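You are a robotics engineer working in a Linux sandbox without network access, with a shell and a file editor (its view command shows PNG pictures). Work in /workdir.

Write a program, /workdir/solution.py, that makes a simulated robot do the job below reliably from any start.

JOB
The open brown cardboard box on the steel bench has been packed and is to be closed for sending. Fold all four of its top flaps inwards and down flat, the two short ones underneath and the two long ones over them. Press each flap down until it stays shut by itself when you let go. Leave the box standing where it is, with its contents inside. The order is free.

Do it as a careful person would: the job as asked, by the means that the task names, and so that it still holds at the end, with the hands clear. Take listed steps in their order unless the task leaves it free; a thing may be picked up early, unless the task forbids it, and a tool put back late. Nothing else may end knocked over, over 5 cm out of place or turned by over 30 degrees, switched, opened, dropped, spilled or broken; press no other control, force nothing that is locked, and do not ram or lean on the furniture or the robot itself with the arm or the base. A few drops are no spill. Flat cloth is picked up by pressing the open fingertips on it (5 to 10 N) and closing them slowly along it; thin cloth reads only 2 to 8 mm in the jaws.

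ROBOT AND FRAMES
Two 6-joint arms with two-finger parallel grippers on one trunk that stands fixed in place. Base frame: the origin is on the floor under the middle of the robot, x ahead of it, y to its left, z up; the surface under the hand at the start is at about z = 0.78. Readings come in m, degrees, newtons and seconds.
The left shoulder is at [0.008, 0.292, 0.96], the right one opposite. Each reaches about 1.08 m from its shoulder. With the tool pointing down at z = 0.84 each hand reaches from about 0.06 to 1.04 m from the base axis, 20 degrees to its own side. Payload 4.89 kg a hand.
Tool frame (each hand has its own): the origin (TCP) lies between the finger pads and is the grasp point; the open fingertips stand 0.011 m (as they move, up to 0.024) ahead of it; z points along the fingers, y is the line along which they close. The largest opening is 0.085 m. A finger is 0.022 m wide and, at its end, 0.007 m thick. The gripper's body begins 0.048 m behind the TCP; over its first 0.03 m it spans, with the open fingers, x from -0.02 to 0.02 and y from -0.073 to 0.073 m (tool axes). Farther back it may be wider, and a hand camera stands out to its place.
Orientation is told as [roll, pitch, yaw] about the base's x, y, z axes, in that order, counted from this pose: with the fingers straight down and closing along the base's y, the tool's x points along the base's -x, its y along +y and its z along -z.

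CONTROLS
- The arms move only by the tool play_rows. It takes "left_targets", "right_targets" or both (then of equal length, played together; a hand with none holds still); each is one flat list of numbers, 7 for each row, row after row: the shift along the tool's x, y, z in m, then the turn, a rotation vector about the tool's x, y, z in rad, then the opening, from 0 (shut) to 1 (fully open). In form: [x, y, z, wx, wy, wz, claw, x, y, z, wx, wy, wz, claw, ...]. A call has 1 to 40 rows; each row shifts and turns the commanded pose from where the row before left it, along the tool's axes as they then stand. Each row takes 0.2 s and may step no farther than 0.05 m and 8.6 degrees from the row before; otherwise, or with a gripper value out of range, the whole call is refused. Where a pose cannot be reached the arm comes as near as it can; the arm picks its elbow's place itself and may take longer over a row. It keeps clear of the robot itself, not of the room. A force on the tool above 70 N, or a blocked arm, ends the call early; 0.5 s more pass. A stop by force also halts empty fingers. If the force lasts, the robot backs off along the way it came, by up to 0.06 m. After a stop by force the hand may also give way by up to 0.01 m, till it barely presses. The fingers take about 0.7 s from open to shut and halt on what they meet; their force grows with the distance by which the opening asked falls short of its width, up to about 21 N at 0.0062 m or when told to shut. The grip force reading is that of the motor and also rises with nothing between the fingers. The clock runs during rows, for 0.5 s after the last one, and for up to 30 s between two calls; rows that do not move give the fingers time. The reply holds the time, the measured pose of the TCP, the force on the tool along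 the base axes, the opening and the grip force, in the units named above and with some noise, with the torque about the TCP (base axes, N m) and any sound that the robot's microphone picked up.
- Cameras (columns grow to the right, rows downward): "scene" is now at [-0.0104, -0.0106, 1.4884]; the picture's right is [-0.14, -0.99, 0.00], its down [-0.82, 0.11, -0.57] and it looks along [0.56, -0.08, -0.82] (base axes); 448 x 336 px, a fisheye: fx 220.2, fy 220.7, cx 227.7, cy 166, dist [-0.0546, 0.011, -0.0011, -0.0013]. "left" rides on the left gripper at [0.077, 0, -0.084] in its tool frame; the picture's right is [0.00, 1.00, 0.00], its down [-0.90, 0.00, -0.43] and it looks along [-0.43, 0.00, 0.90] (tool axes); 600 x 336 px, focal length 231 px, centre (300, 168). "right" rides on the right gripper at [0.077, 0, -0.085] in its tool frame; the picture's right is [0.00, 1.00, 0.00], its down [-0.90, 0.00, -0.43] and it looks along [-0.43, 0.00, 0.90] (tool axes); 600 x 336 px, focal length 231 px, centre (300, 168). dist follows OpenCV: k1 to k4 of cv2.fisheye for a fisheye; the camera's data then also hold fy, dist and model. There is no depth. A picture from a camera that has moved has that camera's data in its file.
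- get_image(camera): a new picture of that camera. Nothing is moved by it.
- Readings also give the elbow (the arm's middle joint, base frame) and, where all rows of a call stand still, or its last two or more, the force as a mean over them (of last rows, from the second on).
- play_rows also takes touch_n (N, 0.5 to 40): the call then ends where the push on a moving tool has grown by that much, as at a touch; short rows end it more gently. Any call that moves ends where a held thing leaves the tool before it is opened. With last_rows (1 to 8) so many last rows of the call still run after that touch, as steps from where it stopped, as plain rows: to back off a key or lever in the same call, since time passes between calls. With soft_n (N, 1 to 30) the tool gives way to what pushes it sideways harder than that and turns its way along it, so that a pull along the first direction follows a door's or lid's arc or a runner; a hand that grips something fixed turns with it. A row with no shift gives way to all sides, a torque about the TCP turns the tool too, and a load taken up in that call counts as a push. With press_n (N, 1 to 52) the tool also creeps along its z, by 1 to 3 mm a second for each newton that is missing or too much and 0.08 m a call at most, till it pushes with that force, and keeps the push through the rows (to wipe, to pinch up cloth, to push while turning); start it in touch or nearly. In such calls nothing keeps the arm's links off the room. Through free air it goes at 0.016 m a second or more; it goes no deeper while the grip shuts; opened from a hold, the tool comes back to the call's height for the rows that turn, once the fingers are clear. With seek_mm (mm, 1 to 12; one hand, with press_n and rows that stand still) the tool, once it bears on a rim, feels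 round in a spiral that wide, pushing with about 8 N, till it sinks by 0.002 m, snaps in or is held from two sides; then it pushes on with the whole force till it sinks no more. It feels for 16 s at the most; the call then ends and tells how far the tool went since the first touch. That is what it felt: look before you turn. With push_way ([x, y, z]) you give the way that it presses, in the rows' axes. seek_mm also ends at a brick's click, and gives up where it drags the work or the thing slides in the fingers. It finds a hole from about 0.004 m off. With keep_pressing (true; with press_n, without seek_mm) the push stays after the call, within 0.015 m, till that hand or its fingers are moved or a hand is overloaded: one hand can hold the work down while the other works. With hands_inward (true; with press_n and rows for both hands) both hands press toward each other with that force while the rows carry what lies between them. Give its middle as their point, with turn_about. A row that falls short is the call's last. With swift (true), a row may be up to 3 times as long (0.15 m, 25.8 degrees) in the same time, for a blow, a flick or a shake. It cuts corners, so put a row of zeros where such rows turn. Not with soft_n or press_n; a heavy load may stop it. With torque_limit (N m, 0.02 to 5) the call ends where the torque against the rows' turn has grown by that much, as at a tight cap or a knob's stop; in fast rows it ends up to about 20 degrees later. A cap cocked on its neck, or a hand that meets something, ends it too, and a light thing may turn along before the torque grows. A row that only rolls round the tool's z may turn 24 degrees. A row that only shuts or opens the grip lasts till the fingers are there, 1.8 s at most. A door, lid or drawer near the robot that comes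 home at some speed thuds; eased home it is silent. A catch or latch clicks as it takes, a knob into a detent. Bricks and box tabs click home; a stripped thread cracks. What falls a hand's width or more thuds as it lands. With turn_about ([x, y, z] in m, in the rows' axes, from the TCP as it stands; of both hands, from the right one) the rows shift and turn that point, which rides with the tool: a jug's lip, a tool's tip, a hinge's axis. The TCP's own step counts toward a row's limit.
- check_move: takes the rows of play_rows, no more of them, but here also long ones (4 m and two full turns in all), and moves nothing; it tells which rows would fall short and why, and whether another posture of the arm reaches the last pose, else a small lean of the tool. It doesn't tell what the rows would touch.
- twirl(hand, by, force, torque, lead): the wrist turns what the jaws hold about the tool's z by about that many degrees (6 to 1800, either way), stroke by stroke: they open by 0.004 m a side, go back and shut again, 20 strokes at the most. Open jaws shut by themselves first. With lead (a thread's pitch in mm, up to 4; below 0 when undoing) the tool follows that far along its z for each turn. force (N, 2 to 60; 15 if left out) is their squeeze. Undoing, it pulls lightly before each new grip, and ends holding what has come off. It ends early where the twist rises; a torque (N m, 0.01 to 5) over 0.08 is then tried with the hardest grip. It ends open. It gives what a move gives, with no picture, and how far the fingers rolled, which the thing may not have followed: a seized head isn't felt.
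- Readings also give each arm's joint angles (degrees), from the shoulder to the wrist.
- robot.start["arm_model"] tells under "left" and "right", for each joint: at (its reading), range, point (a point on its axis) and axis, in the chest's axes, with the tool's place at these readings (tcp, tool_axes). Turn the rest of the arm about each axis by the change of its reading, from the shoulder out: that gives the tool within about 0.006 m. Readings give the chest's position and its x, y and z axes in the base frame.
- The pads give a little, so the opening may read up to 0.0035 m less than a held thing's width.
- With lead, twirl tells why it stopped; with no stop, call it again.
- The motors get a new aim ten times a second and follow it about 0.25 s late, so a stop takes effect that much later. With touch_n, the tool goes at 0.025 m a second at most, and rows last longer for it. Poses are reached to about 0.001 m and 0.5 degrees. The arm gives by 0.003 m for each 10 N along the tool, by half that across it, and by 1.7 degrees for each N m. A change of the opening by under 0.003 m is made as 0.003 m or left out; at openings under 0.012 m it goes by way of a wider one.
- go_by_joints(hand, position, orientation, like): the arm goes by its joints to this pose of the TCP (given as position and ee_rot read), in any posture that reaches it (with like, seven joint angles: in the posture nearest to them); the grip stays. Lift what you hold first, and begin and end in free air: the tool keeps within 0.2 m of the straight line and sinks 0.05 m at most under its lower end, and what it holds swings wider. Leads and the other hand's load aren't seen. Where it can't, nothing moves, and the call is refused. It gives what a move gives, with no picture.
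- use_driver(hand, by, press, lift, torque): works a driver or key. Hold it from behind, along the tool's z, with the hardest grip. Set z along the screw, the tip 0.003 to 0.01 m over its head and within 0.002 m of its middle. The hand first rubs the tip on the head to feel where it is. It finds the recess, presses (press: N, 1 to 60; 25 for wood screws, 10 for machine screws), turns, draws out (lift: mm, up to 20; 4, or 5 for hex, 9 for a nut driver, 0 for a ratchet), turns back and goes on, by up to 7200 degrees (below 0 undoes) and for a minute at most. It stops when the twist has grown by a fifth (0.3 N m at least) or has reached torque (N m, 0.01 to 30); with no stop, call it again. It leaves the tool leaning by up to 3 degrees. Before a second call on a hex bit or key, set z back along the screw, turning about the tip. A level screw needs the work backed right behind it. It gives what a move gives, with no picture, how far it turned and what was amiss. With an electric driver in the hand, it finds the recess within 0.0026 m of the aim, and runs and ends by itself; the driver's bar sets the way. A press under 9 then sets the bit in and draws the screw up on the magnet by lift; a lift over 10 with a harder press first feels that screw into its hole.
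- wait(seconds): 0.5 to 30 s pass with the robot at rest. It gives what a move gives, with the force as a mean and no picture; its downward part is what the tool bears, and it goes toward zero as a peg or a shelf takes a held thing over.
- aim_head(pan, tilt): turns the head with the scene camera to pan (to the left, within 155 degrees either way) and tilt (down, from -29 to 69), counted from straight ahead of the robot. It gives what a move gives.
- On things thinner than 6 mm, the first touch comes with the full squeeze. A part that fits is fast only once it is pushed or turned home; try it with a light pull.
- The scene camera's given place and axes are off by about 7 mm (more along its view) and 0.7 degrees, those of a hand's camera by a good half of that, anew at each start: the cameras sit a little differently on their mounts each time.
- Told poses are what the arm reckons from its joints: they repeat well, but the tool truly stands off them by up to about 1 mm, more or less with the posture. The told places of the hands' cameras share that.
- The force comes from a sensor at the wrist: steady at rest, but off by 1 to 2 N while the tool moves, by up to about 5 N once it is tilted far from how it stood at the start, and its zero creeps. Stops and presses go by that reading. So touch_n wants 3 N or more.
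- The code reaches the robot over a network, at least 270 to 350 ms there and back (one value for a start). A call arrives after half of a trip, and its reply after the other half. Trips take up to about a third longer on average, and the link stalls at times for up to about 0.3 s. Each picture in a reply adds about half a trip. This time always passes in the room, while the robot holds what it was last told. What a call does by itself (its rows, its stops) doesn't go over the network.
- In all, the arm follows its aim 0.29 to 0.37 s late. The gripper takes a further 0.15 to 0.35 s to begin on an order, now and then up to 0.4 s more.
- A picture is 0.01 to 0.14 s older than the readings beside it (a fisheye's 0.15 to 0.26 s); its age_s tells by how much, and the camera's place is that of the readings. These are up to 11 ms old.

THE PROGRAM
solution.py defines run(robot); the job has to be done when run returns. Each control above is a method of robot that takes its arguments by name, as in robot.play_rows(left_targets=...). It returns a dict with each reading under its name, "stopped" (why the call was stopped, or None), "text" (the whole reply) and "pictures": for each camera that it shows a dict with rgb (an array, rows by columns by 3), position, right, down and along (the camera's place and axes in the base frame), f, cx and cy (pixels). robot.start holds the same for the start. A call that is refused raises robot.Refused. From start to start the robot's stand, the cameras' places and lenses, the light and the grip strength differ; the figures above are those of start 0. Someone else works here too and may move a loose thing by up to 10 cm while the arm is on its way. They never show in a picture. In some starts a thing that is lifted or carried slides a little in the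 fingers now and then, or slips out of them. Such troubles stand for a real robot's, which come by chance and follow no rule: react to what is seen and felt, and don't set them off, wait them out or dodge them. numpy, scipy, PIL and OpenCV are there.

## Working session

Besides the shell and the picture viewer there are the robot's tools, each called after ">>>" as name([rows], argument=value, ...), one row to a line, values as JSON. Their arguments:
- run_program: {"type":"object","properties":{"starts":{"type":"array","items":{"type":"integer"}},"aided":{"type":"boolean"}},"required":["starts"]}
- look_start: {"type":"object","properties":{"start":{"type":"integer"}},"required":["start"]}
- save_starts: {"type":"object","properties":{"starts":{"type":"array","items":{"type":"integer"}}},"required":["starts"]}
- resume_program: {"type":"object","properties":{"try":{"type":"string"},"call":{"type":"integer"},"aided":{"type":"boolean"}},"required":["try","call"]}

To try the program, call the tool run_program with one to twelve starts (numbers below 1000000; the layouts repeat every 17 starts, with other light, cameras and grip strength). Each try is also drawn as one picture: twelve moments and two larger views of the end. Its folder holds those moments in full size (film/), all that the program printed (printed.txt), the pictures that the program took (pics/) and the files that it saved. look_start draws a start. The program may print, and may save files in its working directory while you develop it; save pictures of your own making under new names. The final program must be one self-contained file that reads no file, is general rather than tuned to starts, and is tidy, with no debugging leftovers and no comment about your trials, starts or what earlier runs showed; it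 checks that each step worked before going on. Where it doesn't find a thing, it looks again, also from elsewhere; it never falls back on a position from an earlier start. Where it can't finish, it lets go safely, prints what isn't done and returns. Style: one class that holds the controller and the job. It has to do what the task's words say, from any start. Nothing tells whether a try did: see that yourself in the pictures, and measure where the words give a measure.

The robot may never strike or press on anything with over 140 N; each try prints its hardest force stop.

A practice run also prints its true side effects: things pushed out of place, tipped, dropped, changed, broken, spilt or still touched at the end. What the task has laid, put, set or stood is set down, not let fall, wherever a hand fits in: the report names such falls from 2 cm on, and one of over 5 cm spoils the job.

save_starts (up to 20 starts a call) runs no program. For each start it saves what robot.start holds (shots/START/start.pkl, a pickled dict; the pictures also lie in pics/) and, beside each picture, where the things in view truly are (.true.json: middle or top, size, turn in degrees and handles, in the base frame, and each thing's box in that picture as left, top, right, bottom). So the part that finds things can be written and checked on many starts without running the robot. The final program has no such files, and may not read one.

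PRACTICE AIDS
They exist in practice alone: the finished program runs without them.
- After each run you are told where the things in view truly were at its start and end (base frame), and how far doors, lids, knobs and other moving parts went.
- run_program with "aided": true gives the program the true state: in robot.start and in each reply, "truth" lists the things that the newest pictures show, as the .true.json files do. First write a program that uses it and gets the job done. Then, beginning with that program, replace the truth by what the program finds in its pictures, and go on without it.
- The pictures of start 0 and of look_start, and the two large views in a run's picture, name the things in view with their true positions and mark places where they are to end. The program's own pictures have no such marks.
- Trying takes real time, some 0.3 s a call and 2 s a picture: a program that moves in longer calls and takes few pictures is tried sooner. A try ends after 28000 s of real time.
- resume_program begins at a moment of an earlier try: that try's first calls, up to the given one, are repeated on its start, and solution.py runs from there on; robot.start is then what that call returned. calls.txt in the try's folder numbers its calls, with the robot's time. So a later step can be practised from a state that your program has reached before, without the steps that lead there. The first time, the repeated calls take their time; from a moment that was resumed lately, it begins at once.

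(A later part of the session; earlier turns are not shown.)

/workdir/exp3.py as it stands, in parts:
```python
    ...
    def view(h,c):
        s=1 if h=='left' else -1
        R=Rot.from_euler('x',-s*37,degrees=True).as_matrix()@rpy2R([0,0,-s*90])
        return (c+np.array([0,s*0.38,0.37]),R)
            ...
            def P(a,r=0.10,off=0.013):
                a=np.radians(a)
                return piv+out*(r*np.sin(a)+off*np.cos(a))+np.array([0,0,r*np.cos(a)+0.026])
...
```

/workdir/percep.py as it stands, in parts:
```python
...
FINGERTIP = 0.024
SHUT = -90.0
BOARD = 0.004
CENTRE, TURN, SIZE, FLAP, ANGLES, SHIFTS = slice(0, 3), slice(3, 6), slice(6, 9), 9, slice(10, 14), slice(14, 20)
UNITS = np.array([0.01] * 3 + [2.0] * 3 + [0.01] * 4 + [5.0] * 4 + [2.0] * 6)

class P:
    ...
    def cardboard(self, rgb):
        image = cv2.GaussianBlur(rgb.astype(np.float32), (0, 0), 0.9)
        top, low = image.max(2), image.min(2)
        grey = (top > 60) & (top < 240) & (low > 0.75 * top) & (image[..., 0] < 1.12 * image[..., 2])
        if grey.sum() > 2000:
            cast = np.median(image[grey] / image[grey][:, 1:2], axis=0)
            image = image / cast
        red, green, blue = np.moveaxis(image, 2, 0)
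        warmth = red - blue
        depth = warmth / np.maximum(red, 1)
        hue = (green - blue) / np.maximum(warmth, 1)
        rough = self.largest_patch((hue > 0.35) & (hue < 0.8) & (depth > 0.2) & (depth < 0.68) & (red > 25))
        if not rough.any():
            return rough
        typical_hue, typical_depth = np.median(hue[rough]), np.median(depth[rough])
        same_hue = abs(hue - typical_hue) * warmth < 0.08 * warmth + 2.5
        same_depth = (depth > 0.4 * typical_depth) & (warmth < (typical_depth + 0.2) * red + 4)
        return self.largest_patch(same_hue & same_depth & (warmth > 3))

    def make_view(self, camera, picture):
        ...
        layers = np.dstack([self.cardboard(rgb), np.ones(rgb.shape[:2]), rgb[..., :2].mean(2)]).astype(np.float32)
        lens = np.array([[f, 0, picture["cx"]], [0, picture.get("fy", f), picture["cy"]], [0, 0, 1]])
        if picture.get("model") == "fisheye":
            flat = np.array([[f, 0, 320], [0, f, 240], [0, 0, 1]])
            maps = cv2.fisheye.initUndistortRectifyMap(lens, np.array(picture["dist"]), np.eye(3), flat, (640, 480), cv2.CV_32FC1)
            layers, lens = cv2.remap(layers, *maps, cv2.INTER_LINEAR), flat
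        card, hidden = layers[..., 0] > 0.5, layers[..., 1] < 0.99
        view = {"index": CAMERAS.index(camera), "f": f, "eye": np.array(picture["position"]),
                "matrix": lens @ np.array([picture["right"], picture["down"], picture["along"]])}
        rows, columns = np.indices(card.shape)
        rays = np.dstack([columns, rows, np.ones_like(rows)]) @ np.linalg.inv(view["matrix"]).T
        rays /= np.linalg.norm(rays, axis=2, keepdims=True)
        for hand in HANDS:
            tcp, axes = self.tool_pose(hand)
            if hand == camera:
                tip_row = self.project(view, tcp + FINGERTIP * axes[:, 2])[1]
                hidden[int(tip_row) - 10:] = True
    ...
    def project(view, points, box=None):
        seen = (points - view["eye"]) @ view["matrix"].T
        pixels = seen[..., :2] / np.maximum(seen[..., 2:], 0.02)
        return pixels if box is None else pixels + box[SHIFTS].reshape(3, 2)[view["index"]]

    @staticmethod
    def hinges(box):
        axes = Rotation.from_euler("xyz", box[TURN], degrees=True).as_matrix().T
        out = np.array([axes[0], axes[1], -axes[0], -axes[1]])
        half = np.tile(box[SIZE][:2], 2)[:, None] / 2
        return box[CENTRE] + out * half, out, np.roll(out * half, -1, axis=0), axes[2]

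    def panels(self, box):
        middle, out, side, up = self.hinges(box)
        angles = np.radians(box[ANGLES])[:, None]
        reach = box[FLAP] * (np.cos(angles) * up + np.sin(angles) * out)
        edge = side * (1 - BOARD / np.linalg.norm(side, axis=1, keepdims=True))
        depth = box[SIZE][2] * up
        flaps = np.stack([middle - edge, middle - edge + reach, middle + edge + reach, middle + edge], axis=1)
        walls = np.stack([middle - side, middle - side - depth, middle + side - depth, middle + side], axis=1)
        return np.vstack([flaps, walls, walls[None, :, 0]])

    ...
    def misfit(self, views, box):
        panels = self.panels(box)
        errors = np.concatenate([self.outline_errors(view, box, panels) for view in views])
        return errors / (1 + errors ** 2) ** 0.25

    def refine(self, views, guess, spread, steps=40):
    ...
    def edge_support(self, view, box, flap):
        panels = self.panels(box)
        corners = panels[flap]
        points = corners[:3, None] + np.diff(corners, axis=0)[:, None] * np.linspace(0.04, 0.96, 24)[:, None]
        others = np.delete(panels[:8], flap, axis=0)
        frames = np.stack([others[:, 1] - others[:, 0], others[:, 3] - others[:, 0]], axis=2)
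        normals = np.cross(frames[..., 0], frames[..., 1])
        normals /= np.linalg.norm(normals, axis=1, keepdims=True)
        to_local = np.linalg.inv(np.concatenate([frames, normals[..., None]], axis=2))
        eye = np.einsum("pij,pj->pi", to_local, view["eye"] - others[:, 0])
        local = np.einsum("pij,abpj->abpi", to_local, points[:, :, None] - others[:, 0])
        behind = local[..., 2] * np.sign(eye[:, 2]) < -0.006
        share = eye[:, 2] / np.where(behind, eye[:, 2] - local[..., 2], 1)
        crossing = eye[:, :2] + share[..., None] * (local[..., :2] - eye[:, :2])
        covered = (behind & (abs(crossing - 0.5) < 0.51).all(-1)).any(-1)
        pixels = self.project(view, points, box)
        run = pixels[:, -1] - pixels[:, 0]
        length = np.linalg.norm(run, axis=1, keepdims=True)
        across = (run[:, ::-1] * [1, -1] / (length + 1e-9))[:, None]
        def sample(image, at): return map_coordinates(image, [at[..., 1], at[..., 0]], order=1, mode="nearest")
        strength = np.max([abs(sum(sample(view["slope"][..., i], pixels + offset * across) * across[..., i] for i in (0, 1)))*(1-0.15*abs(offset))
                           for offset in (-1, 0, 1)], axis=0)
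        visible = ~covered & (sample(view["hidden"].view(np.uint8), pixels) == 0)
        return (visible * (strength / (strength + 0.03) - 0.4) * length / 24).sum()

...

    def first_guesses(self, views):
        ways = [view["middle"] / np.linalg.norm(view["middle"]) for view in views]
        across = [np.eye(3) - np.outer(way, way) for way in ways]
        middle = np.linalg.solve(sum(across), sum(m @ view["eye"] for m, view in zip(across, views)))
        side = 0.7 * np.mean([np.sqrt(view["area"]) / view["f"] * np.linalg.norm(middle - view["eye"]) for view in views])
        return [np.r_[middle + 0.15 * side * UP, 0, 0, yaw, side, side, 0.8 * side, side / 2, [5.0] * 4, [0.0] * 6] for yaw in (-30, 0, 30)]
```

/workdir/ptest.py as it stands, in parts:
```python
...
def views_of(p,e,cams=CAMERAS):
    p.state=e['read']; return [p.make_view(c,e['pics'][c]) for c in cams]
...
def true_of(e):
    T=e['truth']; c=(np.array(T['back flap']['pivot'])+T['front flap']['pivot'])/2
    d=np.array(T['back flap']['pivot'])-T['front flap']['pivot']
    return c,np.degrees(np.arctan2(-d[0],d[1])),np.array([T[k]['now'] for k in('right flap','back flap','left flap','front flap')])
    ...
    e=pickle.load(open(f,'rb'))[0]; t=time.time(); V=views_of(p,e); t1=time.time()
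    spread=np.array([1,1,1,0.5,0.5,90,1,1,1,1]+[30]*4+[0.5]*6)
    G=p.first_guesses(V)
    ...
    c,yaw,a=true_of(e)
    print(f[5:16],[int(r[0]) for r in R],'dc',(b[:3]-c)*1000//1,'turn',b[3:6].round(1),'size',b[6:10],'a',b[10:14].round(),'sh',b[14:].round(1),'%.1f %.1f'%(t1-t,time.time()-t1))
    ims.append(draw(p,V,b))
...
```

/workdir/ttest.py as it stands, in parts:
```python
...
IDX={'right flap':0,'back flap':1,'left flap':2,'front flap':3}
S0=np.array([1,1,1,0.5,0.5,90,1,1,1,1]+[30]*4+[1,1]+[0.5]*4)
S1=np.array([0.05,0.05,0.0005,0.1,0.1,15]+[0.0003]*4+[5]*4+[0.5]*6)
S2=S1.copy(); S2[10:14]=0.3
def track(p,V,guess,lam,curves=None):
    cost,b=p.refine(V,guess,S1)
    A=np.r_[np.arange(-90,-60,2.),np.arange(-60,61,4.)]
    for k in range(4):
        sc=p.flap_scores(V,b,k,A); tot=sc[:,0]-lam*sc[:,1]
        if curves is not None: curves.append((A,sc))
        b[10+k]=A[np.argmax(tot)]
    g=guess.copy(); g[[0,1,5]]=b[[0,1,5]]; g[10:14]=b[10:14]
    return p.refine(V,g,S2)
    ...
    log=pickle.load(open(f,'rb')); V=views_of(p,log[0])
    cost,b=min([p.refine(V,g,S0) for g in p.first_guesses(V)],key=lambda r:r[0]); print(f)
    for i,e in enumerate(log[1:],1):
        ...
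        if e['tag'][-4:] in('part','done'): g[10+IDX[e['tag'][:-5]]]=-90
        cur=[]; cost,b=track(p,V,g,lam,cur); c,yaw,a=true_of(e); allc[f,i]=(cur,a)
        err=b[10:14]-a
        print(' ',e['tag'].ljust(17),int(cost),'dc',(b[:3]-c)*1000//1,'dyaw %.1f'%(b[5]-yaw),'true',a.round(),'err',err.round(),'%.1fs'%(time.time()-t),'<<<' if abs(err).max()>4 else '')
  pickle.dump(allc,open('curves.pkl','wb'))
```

View /workdir/v1.png

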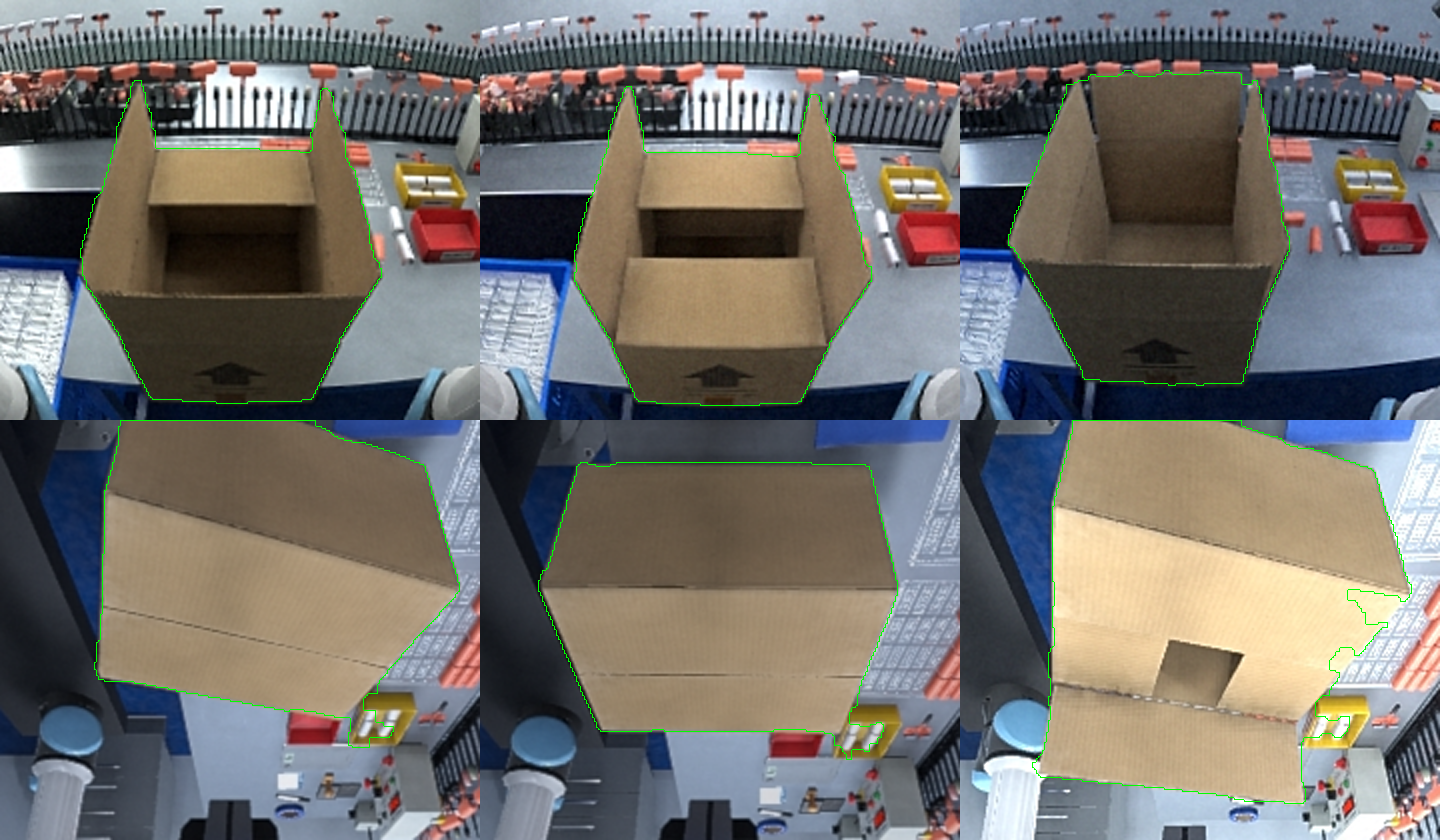

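```bash
cd /workdir; python3 - <<'E'
s=open('percep.py').read()
s=s.replace("""        same_hue = abs(hue - typical_hue) * warmth < 0.08 * warmth + 2.5
""","""        hue_error = (hue - typical_hue) * warmth
        same_hue = (abs(hue_error) < 0.1 * warmth + 2.5) | ((top > 240) & (hue_error > 0))
        yellow = ((hue_error > 0.1 * warmth + 5) & (depth > typical_depth + 0.1)).astype(np.uint8)
        same_hue &= cv2.morphologyEx(yellow, cv2.MORPH_CLOSE, np.ones((13, 13))) == 0
""")
s=s.replace("""        return box[CENTRE] + out * half, out, np.roll(out * half, -1, axis=0), axes[2]
""","""        return box[CENTRE] + out * half, out, np.roll(out * half, -1, axis=0), axes[2]
""")
s=s.replace("""        flaps = np.stack([middle - edge, middle - edge + reach, middle + edge + reach, middle + edge], axis=1)
""","""        flaps = np.stack([middle - edge, middle - edge + reach, middle + edge + reach, middle + edge], axis=1)
        flaps[np.argmax(box[SIZE][:2])::2] -= BOARD * up
""")
a=s.index("        visible = ~covered"); b=s.index("    def first_guesses")
s=s[:a]+'''        starts = self.project(view, np.delete(panels[[0, 1, 2, 3, 8]], flap, axis=0), box)
        sides = (np.roll(starts, -1, axis=1) - starts).reshape(-1, 2)
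        offsets = pixels[:, :, None] - starts.reshape(-1, 2)
        along = np.clip((offsets * sides).sum(-1) / ((sides ** 2).sum(-1) + 1e-9), 0, 1)
        taken = np.linalg.norm(offsets - along[..., None] * sides, axis=-1).min(-1) < TAKEN
        visible = ~covered & (sample(view["hidden"].view(np.uint8), pixels) == 0)
        support = np.where(sample(view["outside"], pixels) > 2.5, -1.0, ~taken * (strength / (strength + 0.03) - 0.4))
        return (visible * support * length / 24).sum()

    def flap_scores(self, views, box, flap, angles):
        out=[]
        for angle in angles:
            trial = box.copy(); trial[ANGLES][flap] = angle
            out.append((sum(self.edge_support(view, trial, flap) for view in views), (self.misfit(views, trial) ** 2).sum()))
        return np.array(out)

'''+s[b:]
s=s.replace("SHUT = -90.0","SHUT = -90.0\nTAKEN=2.0")
open('percep.py','w').write(s)
s=open('ttest.py').read()
s=s.replace("def track(p,V,guess,lam,curves=None):","def track(p,V,guess,lam,curves=None,first=0):")
s=s.replace("    for k in range(4):\n","    for k in sorted(range(4),key=lambda k:k!=first):\n")
s=s.replace("tot=sc[:,0]-lam*sc[:,1]","tot=sc[:,0]-lam*sc[:,1]+15*(abs(A-guess[10+k])<2)").replace("curves.append((A,sc))","curves[k]=(A,sc)")
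s=s.replace("cur=[]; cost,b=track(p,V,g,lam,cur)","cur={}; cost,b=track(p,V,g,lam,cur,IDX.get(e['tag'][:-5],0))")
s=s.replace("        print(' ',e['tag']","        n+=1\n        if abs(err).max()>3.5 or abs(b[:3]-c).max()>0.012: print(' ',i,e['tag']").replace("allc={}","allc={}; n=0").replace("; print(f)","").replace("print(' ',i,e","print(f[5:16],i,e")
s+="  print(n,'looks')\n"
open('ttest.py','w').write(s)
E
python3 mstat.py; python3 ttest.py 'runs/007*/log.pkl' 0.2
```

```text
leak 18.0 [(372, '007_start12', 17, 'left'), (316, '007_start12', 15, 'left'), (298, '007_start12', 11, 'left'), (279, '006_start12', 12, 'left'), (214, '007_start12', 3, 'left')]
miss 23.6 [(337, '006_start10', 6, 'scene'), (336, '006_start10', 3, 'scene'), (268, '006_start1', 6, 'scene'), (265, '006_start1', 3, 'scene'), (229, '006_start10', 9, 'scene')]
007_start12 4 right flap part   175 dc [1. 3. 1.] dyaw 0.1 true [-82.   5.   7.   1.] err [-8.  2.  1. -1.] 0.5s <<<
007_start12 8 left flap part    199 dc [0. 4. 1.] dyaw 0.2 true [-90.   5. -85.   1.] err [ 0.  3. -5. -1.] 0.5s <<<
007_start13 2 right flap part   213 dc [7. 0. 0.] dyaw 0.5 true [-18.   5.   7.   1.] err [-5.  2.  1.  2.] 0.4s <<<
007_start13 3 right flap part   191 dc [7. 1. 0.] dyaw 0.7 true [-72.   5.   7.   1.] err [-4.  2.  1.  2.] 0.5s 
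007_start13 4 right flap part   188 dc [7. 2. 0.] dyaw 0.7 true [-81.   5.   7.   1.] err [-9.  2.  1.  2.] 0.4s <<<
007_start13 8 left flap part    199 dc [7. 2. 0.] dyaw 0.4 true [-90.   5. -84.   1.] err [ 0.  2. -6.  2.] 0.4s <<<
007_start13 17 front flap part   178 dc [12.  4. -1.] dyaw 0.6 true [-90. -90. -90. -90.] err [-0. -0. -0. -0.] 0.4s 
007_start14 4 right flap part   147 dc [-4.  0. -1.] dyaw 0.4 true [-81.   5.   7.   1.] err [-5.  2.  1. -1.] 0.5s <<<
007_start14 8 left flap part    147 dc [-5.  0.  0.] dyaw 0.4 true [-90.   5. -84.   1.] err [-0.  3. -6. -1.] 0.5s <<<
51 looks
```

```bash
cd /workdir; cat > peak.py <<'E'
from ttest import *
p=P(); ref=pickle.load(open('ref.pkl','rb')); A=np.arange(-100,-64,1.)
for f in sorted(glob.glob('runs/00[67]*/log.pkl'))[6:]:
    log=pickle.load(open(f,'rb')); s=f[5:16]
    for i,k in ([(3,0),(4,0),(5,0),(7,2),(8,2),(9,2)] if '007' in f else [(3,0),(6,0),(6,2)]):
        e=log[i]; V=views_of(p,e); c,yaw,a=true_of(e); g=ref[f,0].copy(); g[[0,1,5]]=ref[f,i][[0,1,5]]; g[10:14]=a; b=p.refine(V,g,S2)[1]
        s+=' | k%d %d:'%(k,a[k])
        for v in V:
            sc=p.flap_scores([v],b,k,A)[:,0]; s+=' %+d(%d)'%(A[sc.argmax()]-a[k],sc.max())
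    print(s)
E
python3 peak.py
```

```text
006_start4/ | k0 -90: -3(44) -5(26) -2(22) | k0 -90: -3(44) -5(25) -3(22) | k2 -90: -1(68) -5(26) -3(21)
006_start5/ | k0 -90: -10(49) -4(25) -6(28) | k0 -90: -10(49) -4(24) -5(27) | k2 -90: -4(66) -3(24) -6(29)
006_start6/ | k0 -90: -10(48) -5(21) -6(26) | k0 -90: -10(49) -5(22) -5(27) | k2 -90: -5(60) -6(24) -5(27)
006_start7/ | k0 -90: -5(46) -5(24) -5(27) | k0 -90: -5(46) -5(24) -4(27) | k2 -90: -1(68) -5(29) -4(27)
006_start8/ | k0 -90: -5(44) -5(26) -3(23) | k0 -90: -6(45) -6(27) -4(26) | k2 -90: -2(65) -3(22) -5(24)
006_start9/ | k0 -90: -4(41) -5(23) -3(23) | k0 -90: -3(42) -5(23) -3(22) | k2 -90: -3(59) -2(20) -5(22)
007_start12 | k0 -76: -4(31) +2(17) -12(4) | k0 -81: -3(33) -14(16) -12(6) | k0 -90: -5(35) -1(21) -4(12) | k2 -72: -1(24) -18(20) +0(5) | k2 -85: -4(36) -5(27) -9(6) | k2 -90: -1(41) -1(29) -4(10)
007_start13 | k0 -72: -5(37) -1(21) +0(5) | k0 -81: -10(37) -6(20) -14(13) | k0 -90: -10(42) -5(28) -4(18) | k2 -69: -1(46) -1(14) -2(6) | k2 -83: -6(43) -6(17) -12(11) | k2 -90: -1(50) -1(32) -5(14)
007_start14 | k0 -68: -1(39) +0(25) -17(4) | k0 -81: -2(35) -4(16) -12(6) | k0 -90: -3(39) -3(22) -2(13) | k2 -80: +0(41) -10(23) -14(5) | k2 -84: +0(40) -10(27) -11(6) | k2 -90: -1(51) -2(31) -3(10)
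```

```bash
cd /workdir; cp percep.py percep_shift.py; python3 - <<'E'
s=open('percep.py').read()
s=s.replace("slice(10, 14), slice(14, 20)","slice(10, 14), slice(14, 32)")
s=s.replace("[5.0] * 4 + [2.0] * 6)","[5.0] * 4 + [0.01] * 18)")
s=s.replace("[5.0] * 4, [0.0] * 6]","[5.0] * 4, [0.0] * 18]")
s=s.replace(""""matrix": lens @ np.array([picture["right"], picture["down"], picture["along"]])}""",""""lens": lens, "axes": np.array([picture["right"], picture["down"], picture["along"]])}
        view["matrix"] = lens @ view["axes"]""")
s=s.replace("""        seen = (points - view["eye"]) @ view["matrix"].T
        pixels = seen[..., :2] / np.maximum(seen[..., 2:], 0.02)
        return pixels if box is None else pixels + box[SHIFTS].reshape(3, 2)[view["index"]]
""","""        shift, turn = np.zeros((2, 3)) if box is None else box[SHIFTS].reshape(3, 2, 3)[view["index"]]
        seen = (points - view["eye"]) @ view["axes"].T + shift
        seen = (seen + seen @ np.cross(np.eye(3), turn)) @ view["lens"].T
        return seen[..., :2] / np.maximum(seen[..., 2:], 0.02)
""")
s=s.replace("::2] -= BOARD * up","::2] -= 1.5 * BOARD * up")
open('percep.py','w').write(s)
s=open('ttest.py').read()
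s=s.replace("+[30]*4+[1,1]+[0.5]*4)","+[30]*4+M)").replace("+[5]*4+[0.5]*6)","+[5]*4+[m*0.3 for m in M])").replace("S0=np","M=[0.4*x for x in [0.005,0.005,0.009]+[0.012]*3+([0.004]*3+[0.007]*3)*2]\nS0=np",1)
open('ttest.py','w').write(s)
s=open('ptest.py').read()
s=s.replace("+[30]*4+[0.5]*6)","+[30]*4+[0.4*x for x in [0.005,0.005,0.009]+[0.012]*3+([0.004]*3+[0.007]*3)*2])").replace("'sh',b[14:].round(1),","'cam',(b[14:20]*1000).round(),")
open('ptest.py','w').write(s)
E
python3 ptest.py; rm ref.pkl; python3 mstat.py; python3 peak.py; python3 ttest.py 'runs/007*/log.pkl' 0.2
```

```text
005_start2/ [175, 125, 130] dc [4. 0. 4.] turn [-0.1 -1.4  0.5] size [0.372 0.275 0.24  0.137] a [5. 6. 7. 7.] cam [  1.  -3.  10. -10.   5.  -8.] 0.1 2.1
006_start0/ [169, 109, 114] dc [2. 3. 5.] turn [ 0.2 -1.7  0.4] size [0.374 0.275 0.24  0.138] a [6. 7. 7. 6.] cam [ 0. -2.  7.  2. 13. -5.] 0.1 2.4
006_start1/ [117, 116, 120] dc [4. 2. 4.] turn [ 0.2 -1.5  0.4] size [0.374 0.275 0.24  0.137] a [5. 7. 6. 6.] cam [ 5.  2. 20. -1. -5. -7.] 0.1 1.6
006_start10 [144, 135, 176] dc [1. 1. 4.] turn [ 0.3 -1.5  0.1] size [0.377 0.273 0.243 0.137] a [5. 7. 6. 6.] cam [-1. -1. 20. -7.  9. -3.] 0.1 2.4
006_start11 [101, 101, 104] dc [ 1. -1.  3.] turn [ 0.  -1.5  0.2] size [0.374 0.273 0.239 0.137] a [5. 7. 7. 7.] cam [ 4.  3. 12.  4. -9.  5.] 0.1 1.7
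006_start12 [220, 112, 116] dc [1. 4. 2.] turn [ 0.3 -1.4  0.2] size [0.371 0.274 0.239 0.137] a [5. 7. 7. 6.] cam [ 1.  3. 12.  6.  4. -4.] 0.1 2.1
006_start3/ [111, 110, 113] dc [2. 5. 2.] turn [-0.  -1.4  0.5] size [0.372 0.277 0.238 0.138] a [5. 7. 7. 6.] cam [ 5. -0.  3. -1. -4.  3.] 0.1 2.0
006_start4/ [167, 108, 161] dc [-2.  3.  3.] turn [ 0.2 -1.3  0.1] size [0.374 0.275 0.241 0.138] a [5. 7. 6. 6.] cam [ 3. -1.  0. -5. 16.  4.] 0.1 2.5
006_start5/ [133, 123, 131] dc [2. 5. 2.] turn [ 0.4 -1.4  0.3] size [0.375 0.277 0.241 0.139] a [5. 8. 7. 6.] cam [ 2. -0. 20. -7. -3.  0.] 0.1 2.0
006_start6/ [129, 121, 127] dc [3. 1. 6.] turn [ 0.1 -1.3  0.2] size [0.374 0.273 0.238 0.136] a [5. 7. 7. 6.] cam [ 0.  1. 19.  1.  9.  4.] 0.1 2.3
006_start7/ [114, 103, 146] dc [4. 2. 1.] turn [ 0.4 -1.3  0.1] size [0.378 0.278 0.243 0.139] a [5. 7. 6. 6.] cam [  1.  -0.   5.  -7.   9. -11.] 0.1 2.0
006_start8/ [197, 119, 126] dc [1. 0. 4.] turn [ 0.  -1.5 -0. ] size [0.372 0.274 0.239 0.137] a [5. 8. 6. 5.] cam [ -4.  -2.   6. -17.  21.   4.] 0.1 2.5
006_start9/ [173, 123, 127] dc [ 1. -2.  3.] turn [ 0.2 -1.6  0.4] size [0.372 0.276 0.24  0.138] a [5. 7. 7. 6.] cam [ 6. -1.  6. -1. -4. -1.] 0.1 1.9
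leak 17.3 [(365, '007_start12', 17, 'left'), (315, '007_start12', 15, 'left'), (292, '007_start12', 11, 'left'), (263, '006_start12', 12, 'left'), (206, '007_start12', 3, 'left')]
miss 12.1 [(122, '007_start14', 1, 'right'), (121, '007_start14', 5, 'right'), (120, '007_start14', 3, 'right'), (110, '007_start13', 1, 'right'), (109, '007_start13', 3, 'right')]
006_start4/ | k0 -90: -3(47) -5(29) +0(23) | k0 -90: -3(47) -5(28) +0(23) | k2 -90: +0(68) -5(29) -3(23)
006_start5/ | k0 -90: -5(45) -5(29) -5(30) | k0 -90: -5(45) -5(29) -5(29) | k2 -90: -1(68) -1(27) -5(33)
006_start6/ | k0 -90: -6(45) -4(27) -4(30) | k0 -90: -6(46) -4(27) -4(29) | k2 -90: -3(63) -5(29) -5(31)
006_start7/ | k0 -90: -3(46) -6(27) -5(30) | k0 -90: -4(46) -6(27) -5(31) | k2 -90: +0(69) -4(31) -4(30)
006_start8/ | k0 -90: -3(44) -5(29) -4(25) | k0 -90: -3(44) -5(29) -4(28) | k2 -90: -1(65) -5(24) -4(28)
006_start9/ | k0 -90: -3(41) -5(25) -2(23) | k0 -90: -3(42) -5(24) -4(24) | k2 -90: -2(64) -2(22) -5(26)
007_start12 | k0 -76: -3(31) -19(18) -14(5) | k0 -81: -3(33) -5(18) -8(8) | k0 -90: -4(36) +0(23) -1(14) | k2 -72: -2(23) -16(20) -17(3) | k2 -85: -3(37) -4(27) -4(9) | k2 -90: +0(41) -1(29) +0(13)
007_start13 | k0 -72: -1(39) +0(23) -15(6) | k0 -81: -2(35) -6(21) -11(14) | k0 -90: -3(42) -3(28) +0(19) | k2 -69: +2(48) +0(21) +0(5) | k2 -83: +0(41) -5(27) -10(13) | k2 -90: +0(50) +0(34) -3(17)
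007_start14 | k0 -68: -1(39) +1(22) -20(6) | k0 -81: -2(36) -5(18) -8(10) | k0 -90: -2(42) -2(24) +0(17) | k2 -80: +2(42) -8(22) -13(9) | k2 -84: -1(41) -10(26) -11(12) | k2 -90: -1(50) +0(30) -4(15)
007_start12 4 right flap part   167 dc [2. 3. 3.] dyaw 0.1 true [-82.   5.   7.   1.] err [-8.  2.  1. -1.] 0.7s <<<
007_start12 8 left flap part    191 dc [1. 4. 3.] dyaw 0.2 true [-90.   5. -85.   1.] err [ 0.  3. -5. -1.] 0.6s <<<
007_start12 16 front flap part   248 dc [3. 6. 3.] dyaw 0.2 true [-90. -90. -90. -84.] err [-0. -0.  0. -4.] 0.5s <<<
007_start13 4 right flap part   144 dc [5. 0. 3.] dyaw 0.3 true [-81.   5.   7.   1.] err [-5.  3.  1. -1.] 0.5s <<<
007_start13 8 left flap part    157 dc [5. 1. 2.] dyaw 0.2 true [-90.   5. -84.   1.] err [ 0.  3. -4. -1.] 0.6s <<<
007_start13 14 front flap part   124 dc [6. 1. 3.] dyaw 0.1 true [-90. -90. -90. -55.] err [-0. -0.  0. -5.] 0.6s <<<
007_start13 16 front flap part   139 dc [7. 1. 3.] dyaw 0.3 true [-90. -90. -90. -83.] err [-0. -0. -0. -5.] 0.6s <<<
007_start14 4 right flap part   136 dc [-1. -2.  1.] dyaw 0.0 true [-81.   5.   7.   1.] err [-5.  2.  1. -1.] 0.7s <<<
007_start14 8 left flap part    141 dc [-1. -1.  1.] dyaw 0.2 true [-90.   5. -84.   1.] err [-0.  3. -6. -1.] 0.6s <<<
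51 looks
```

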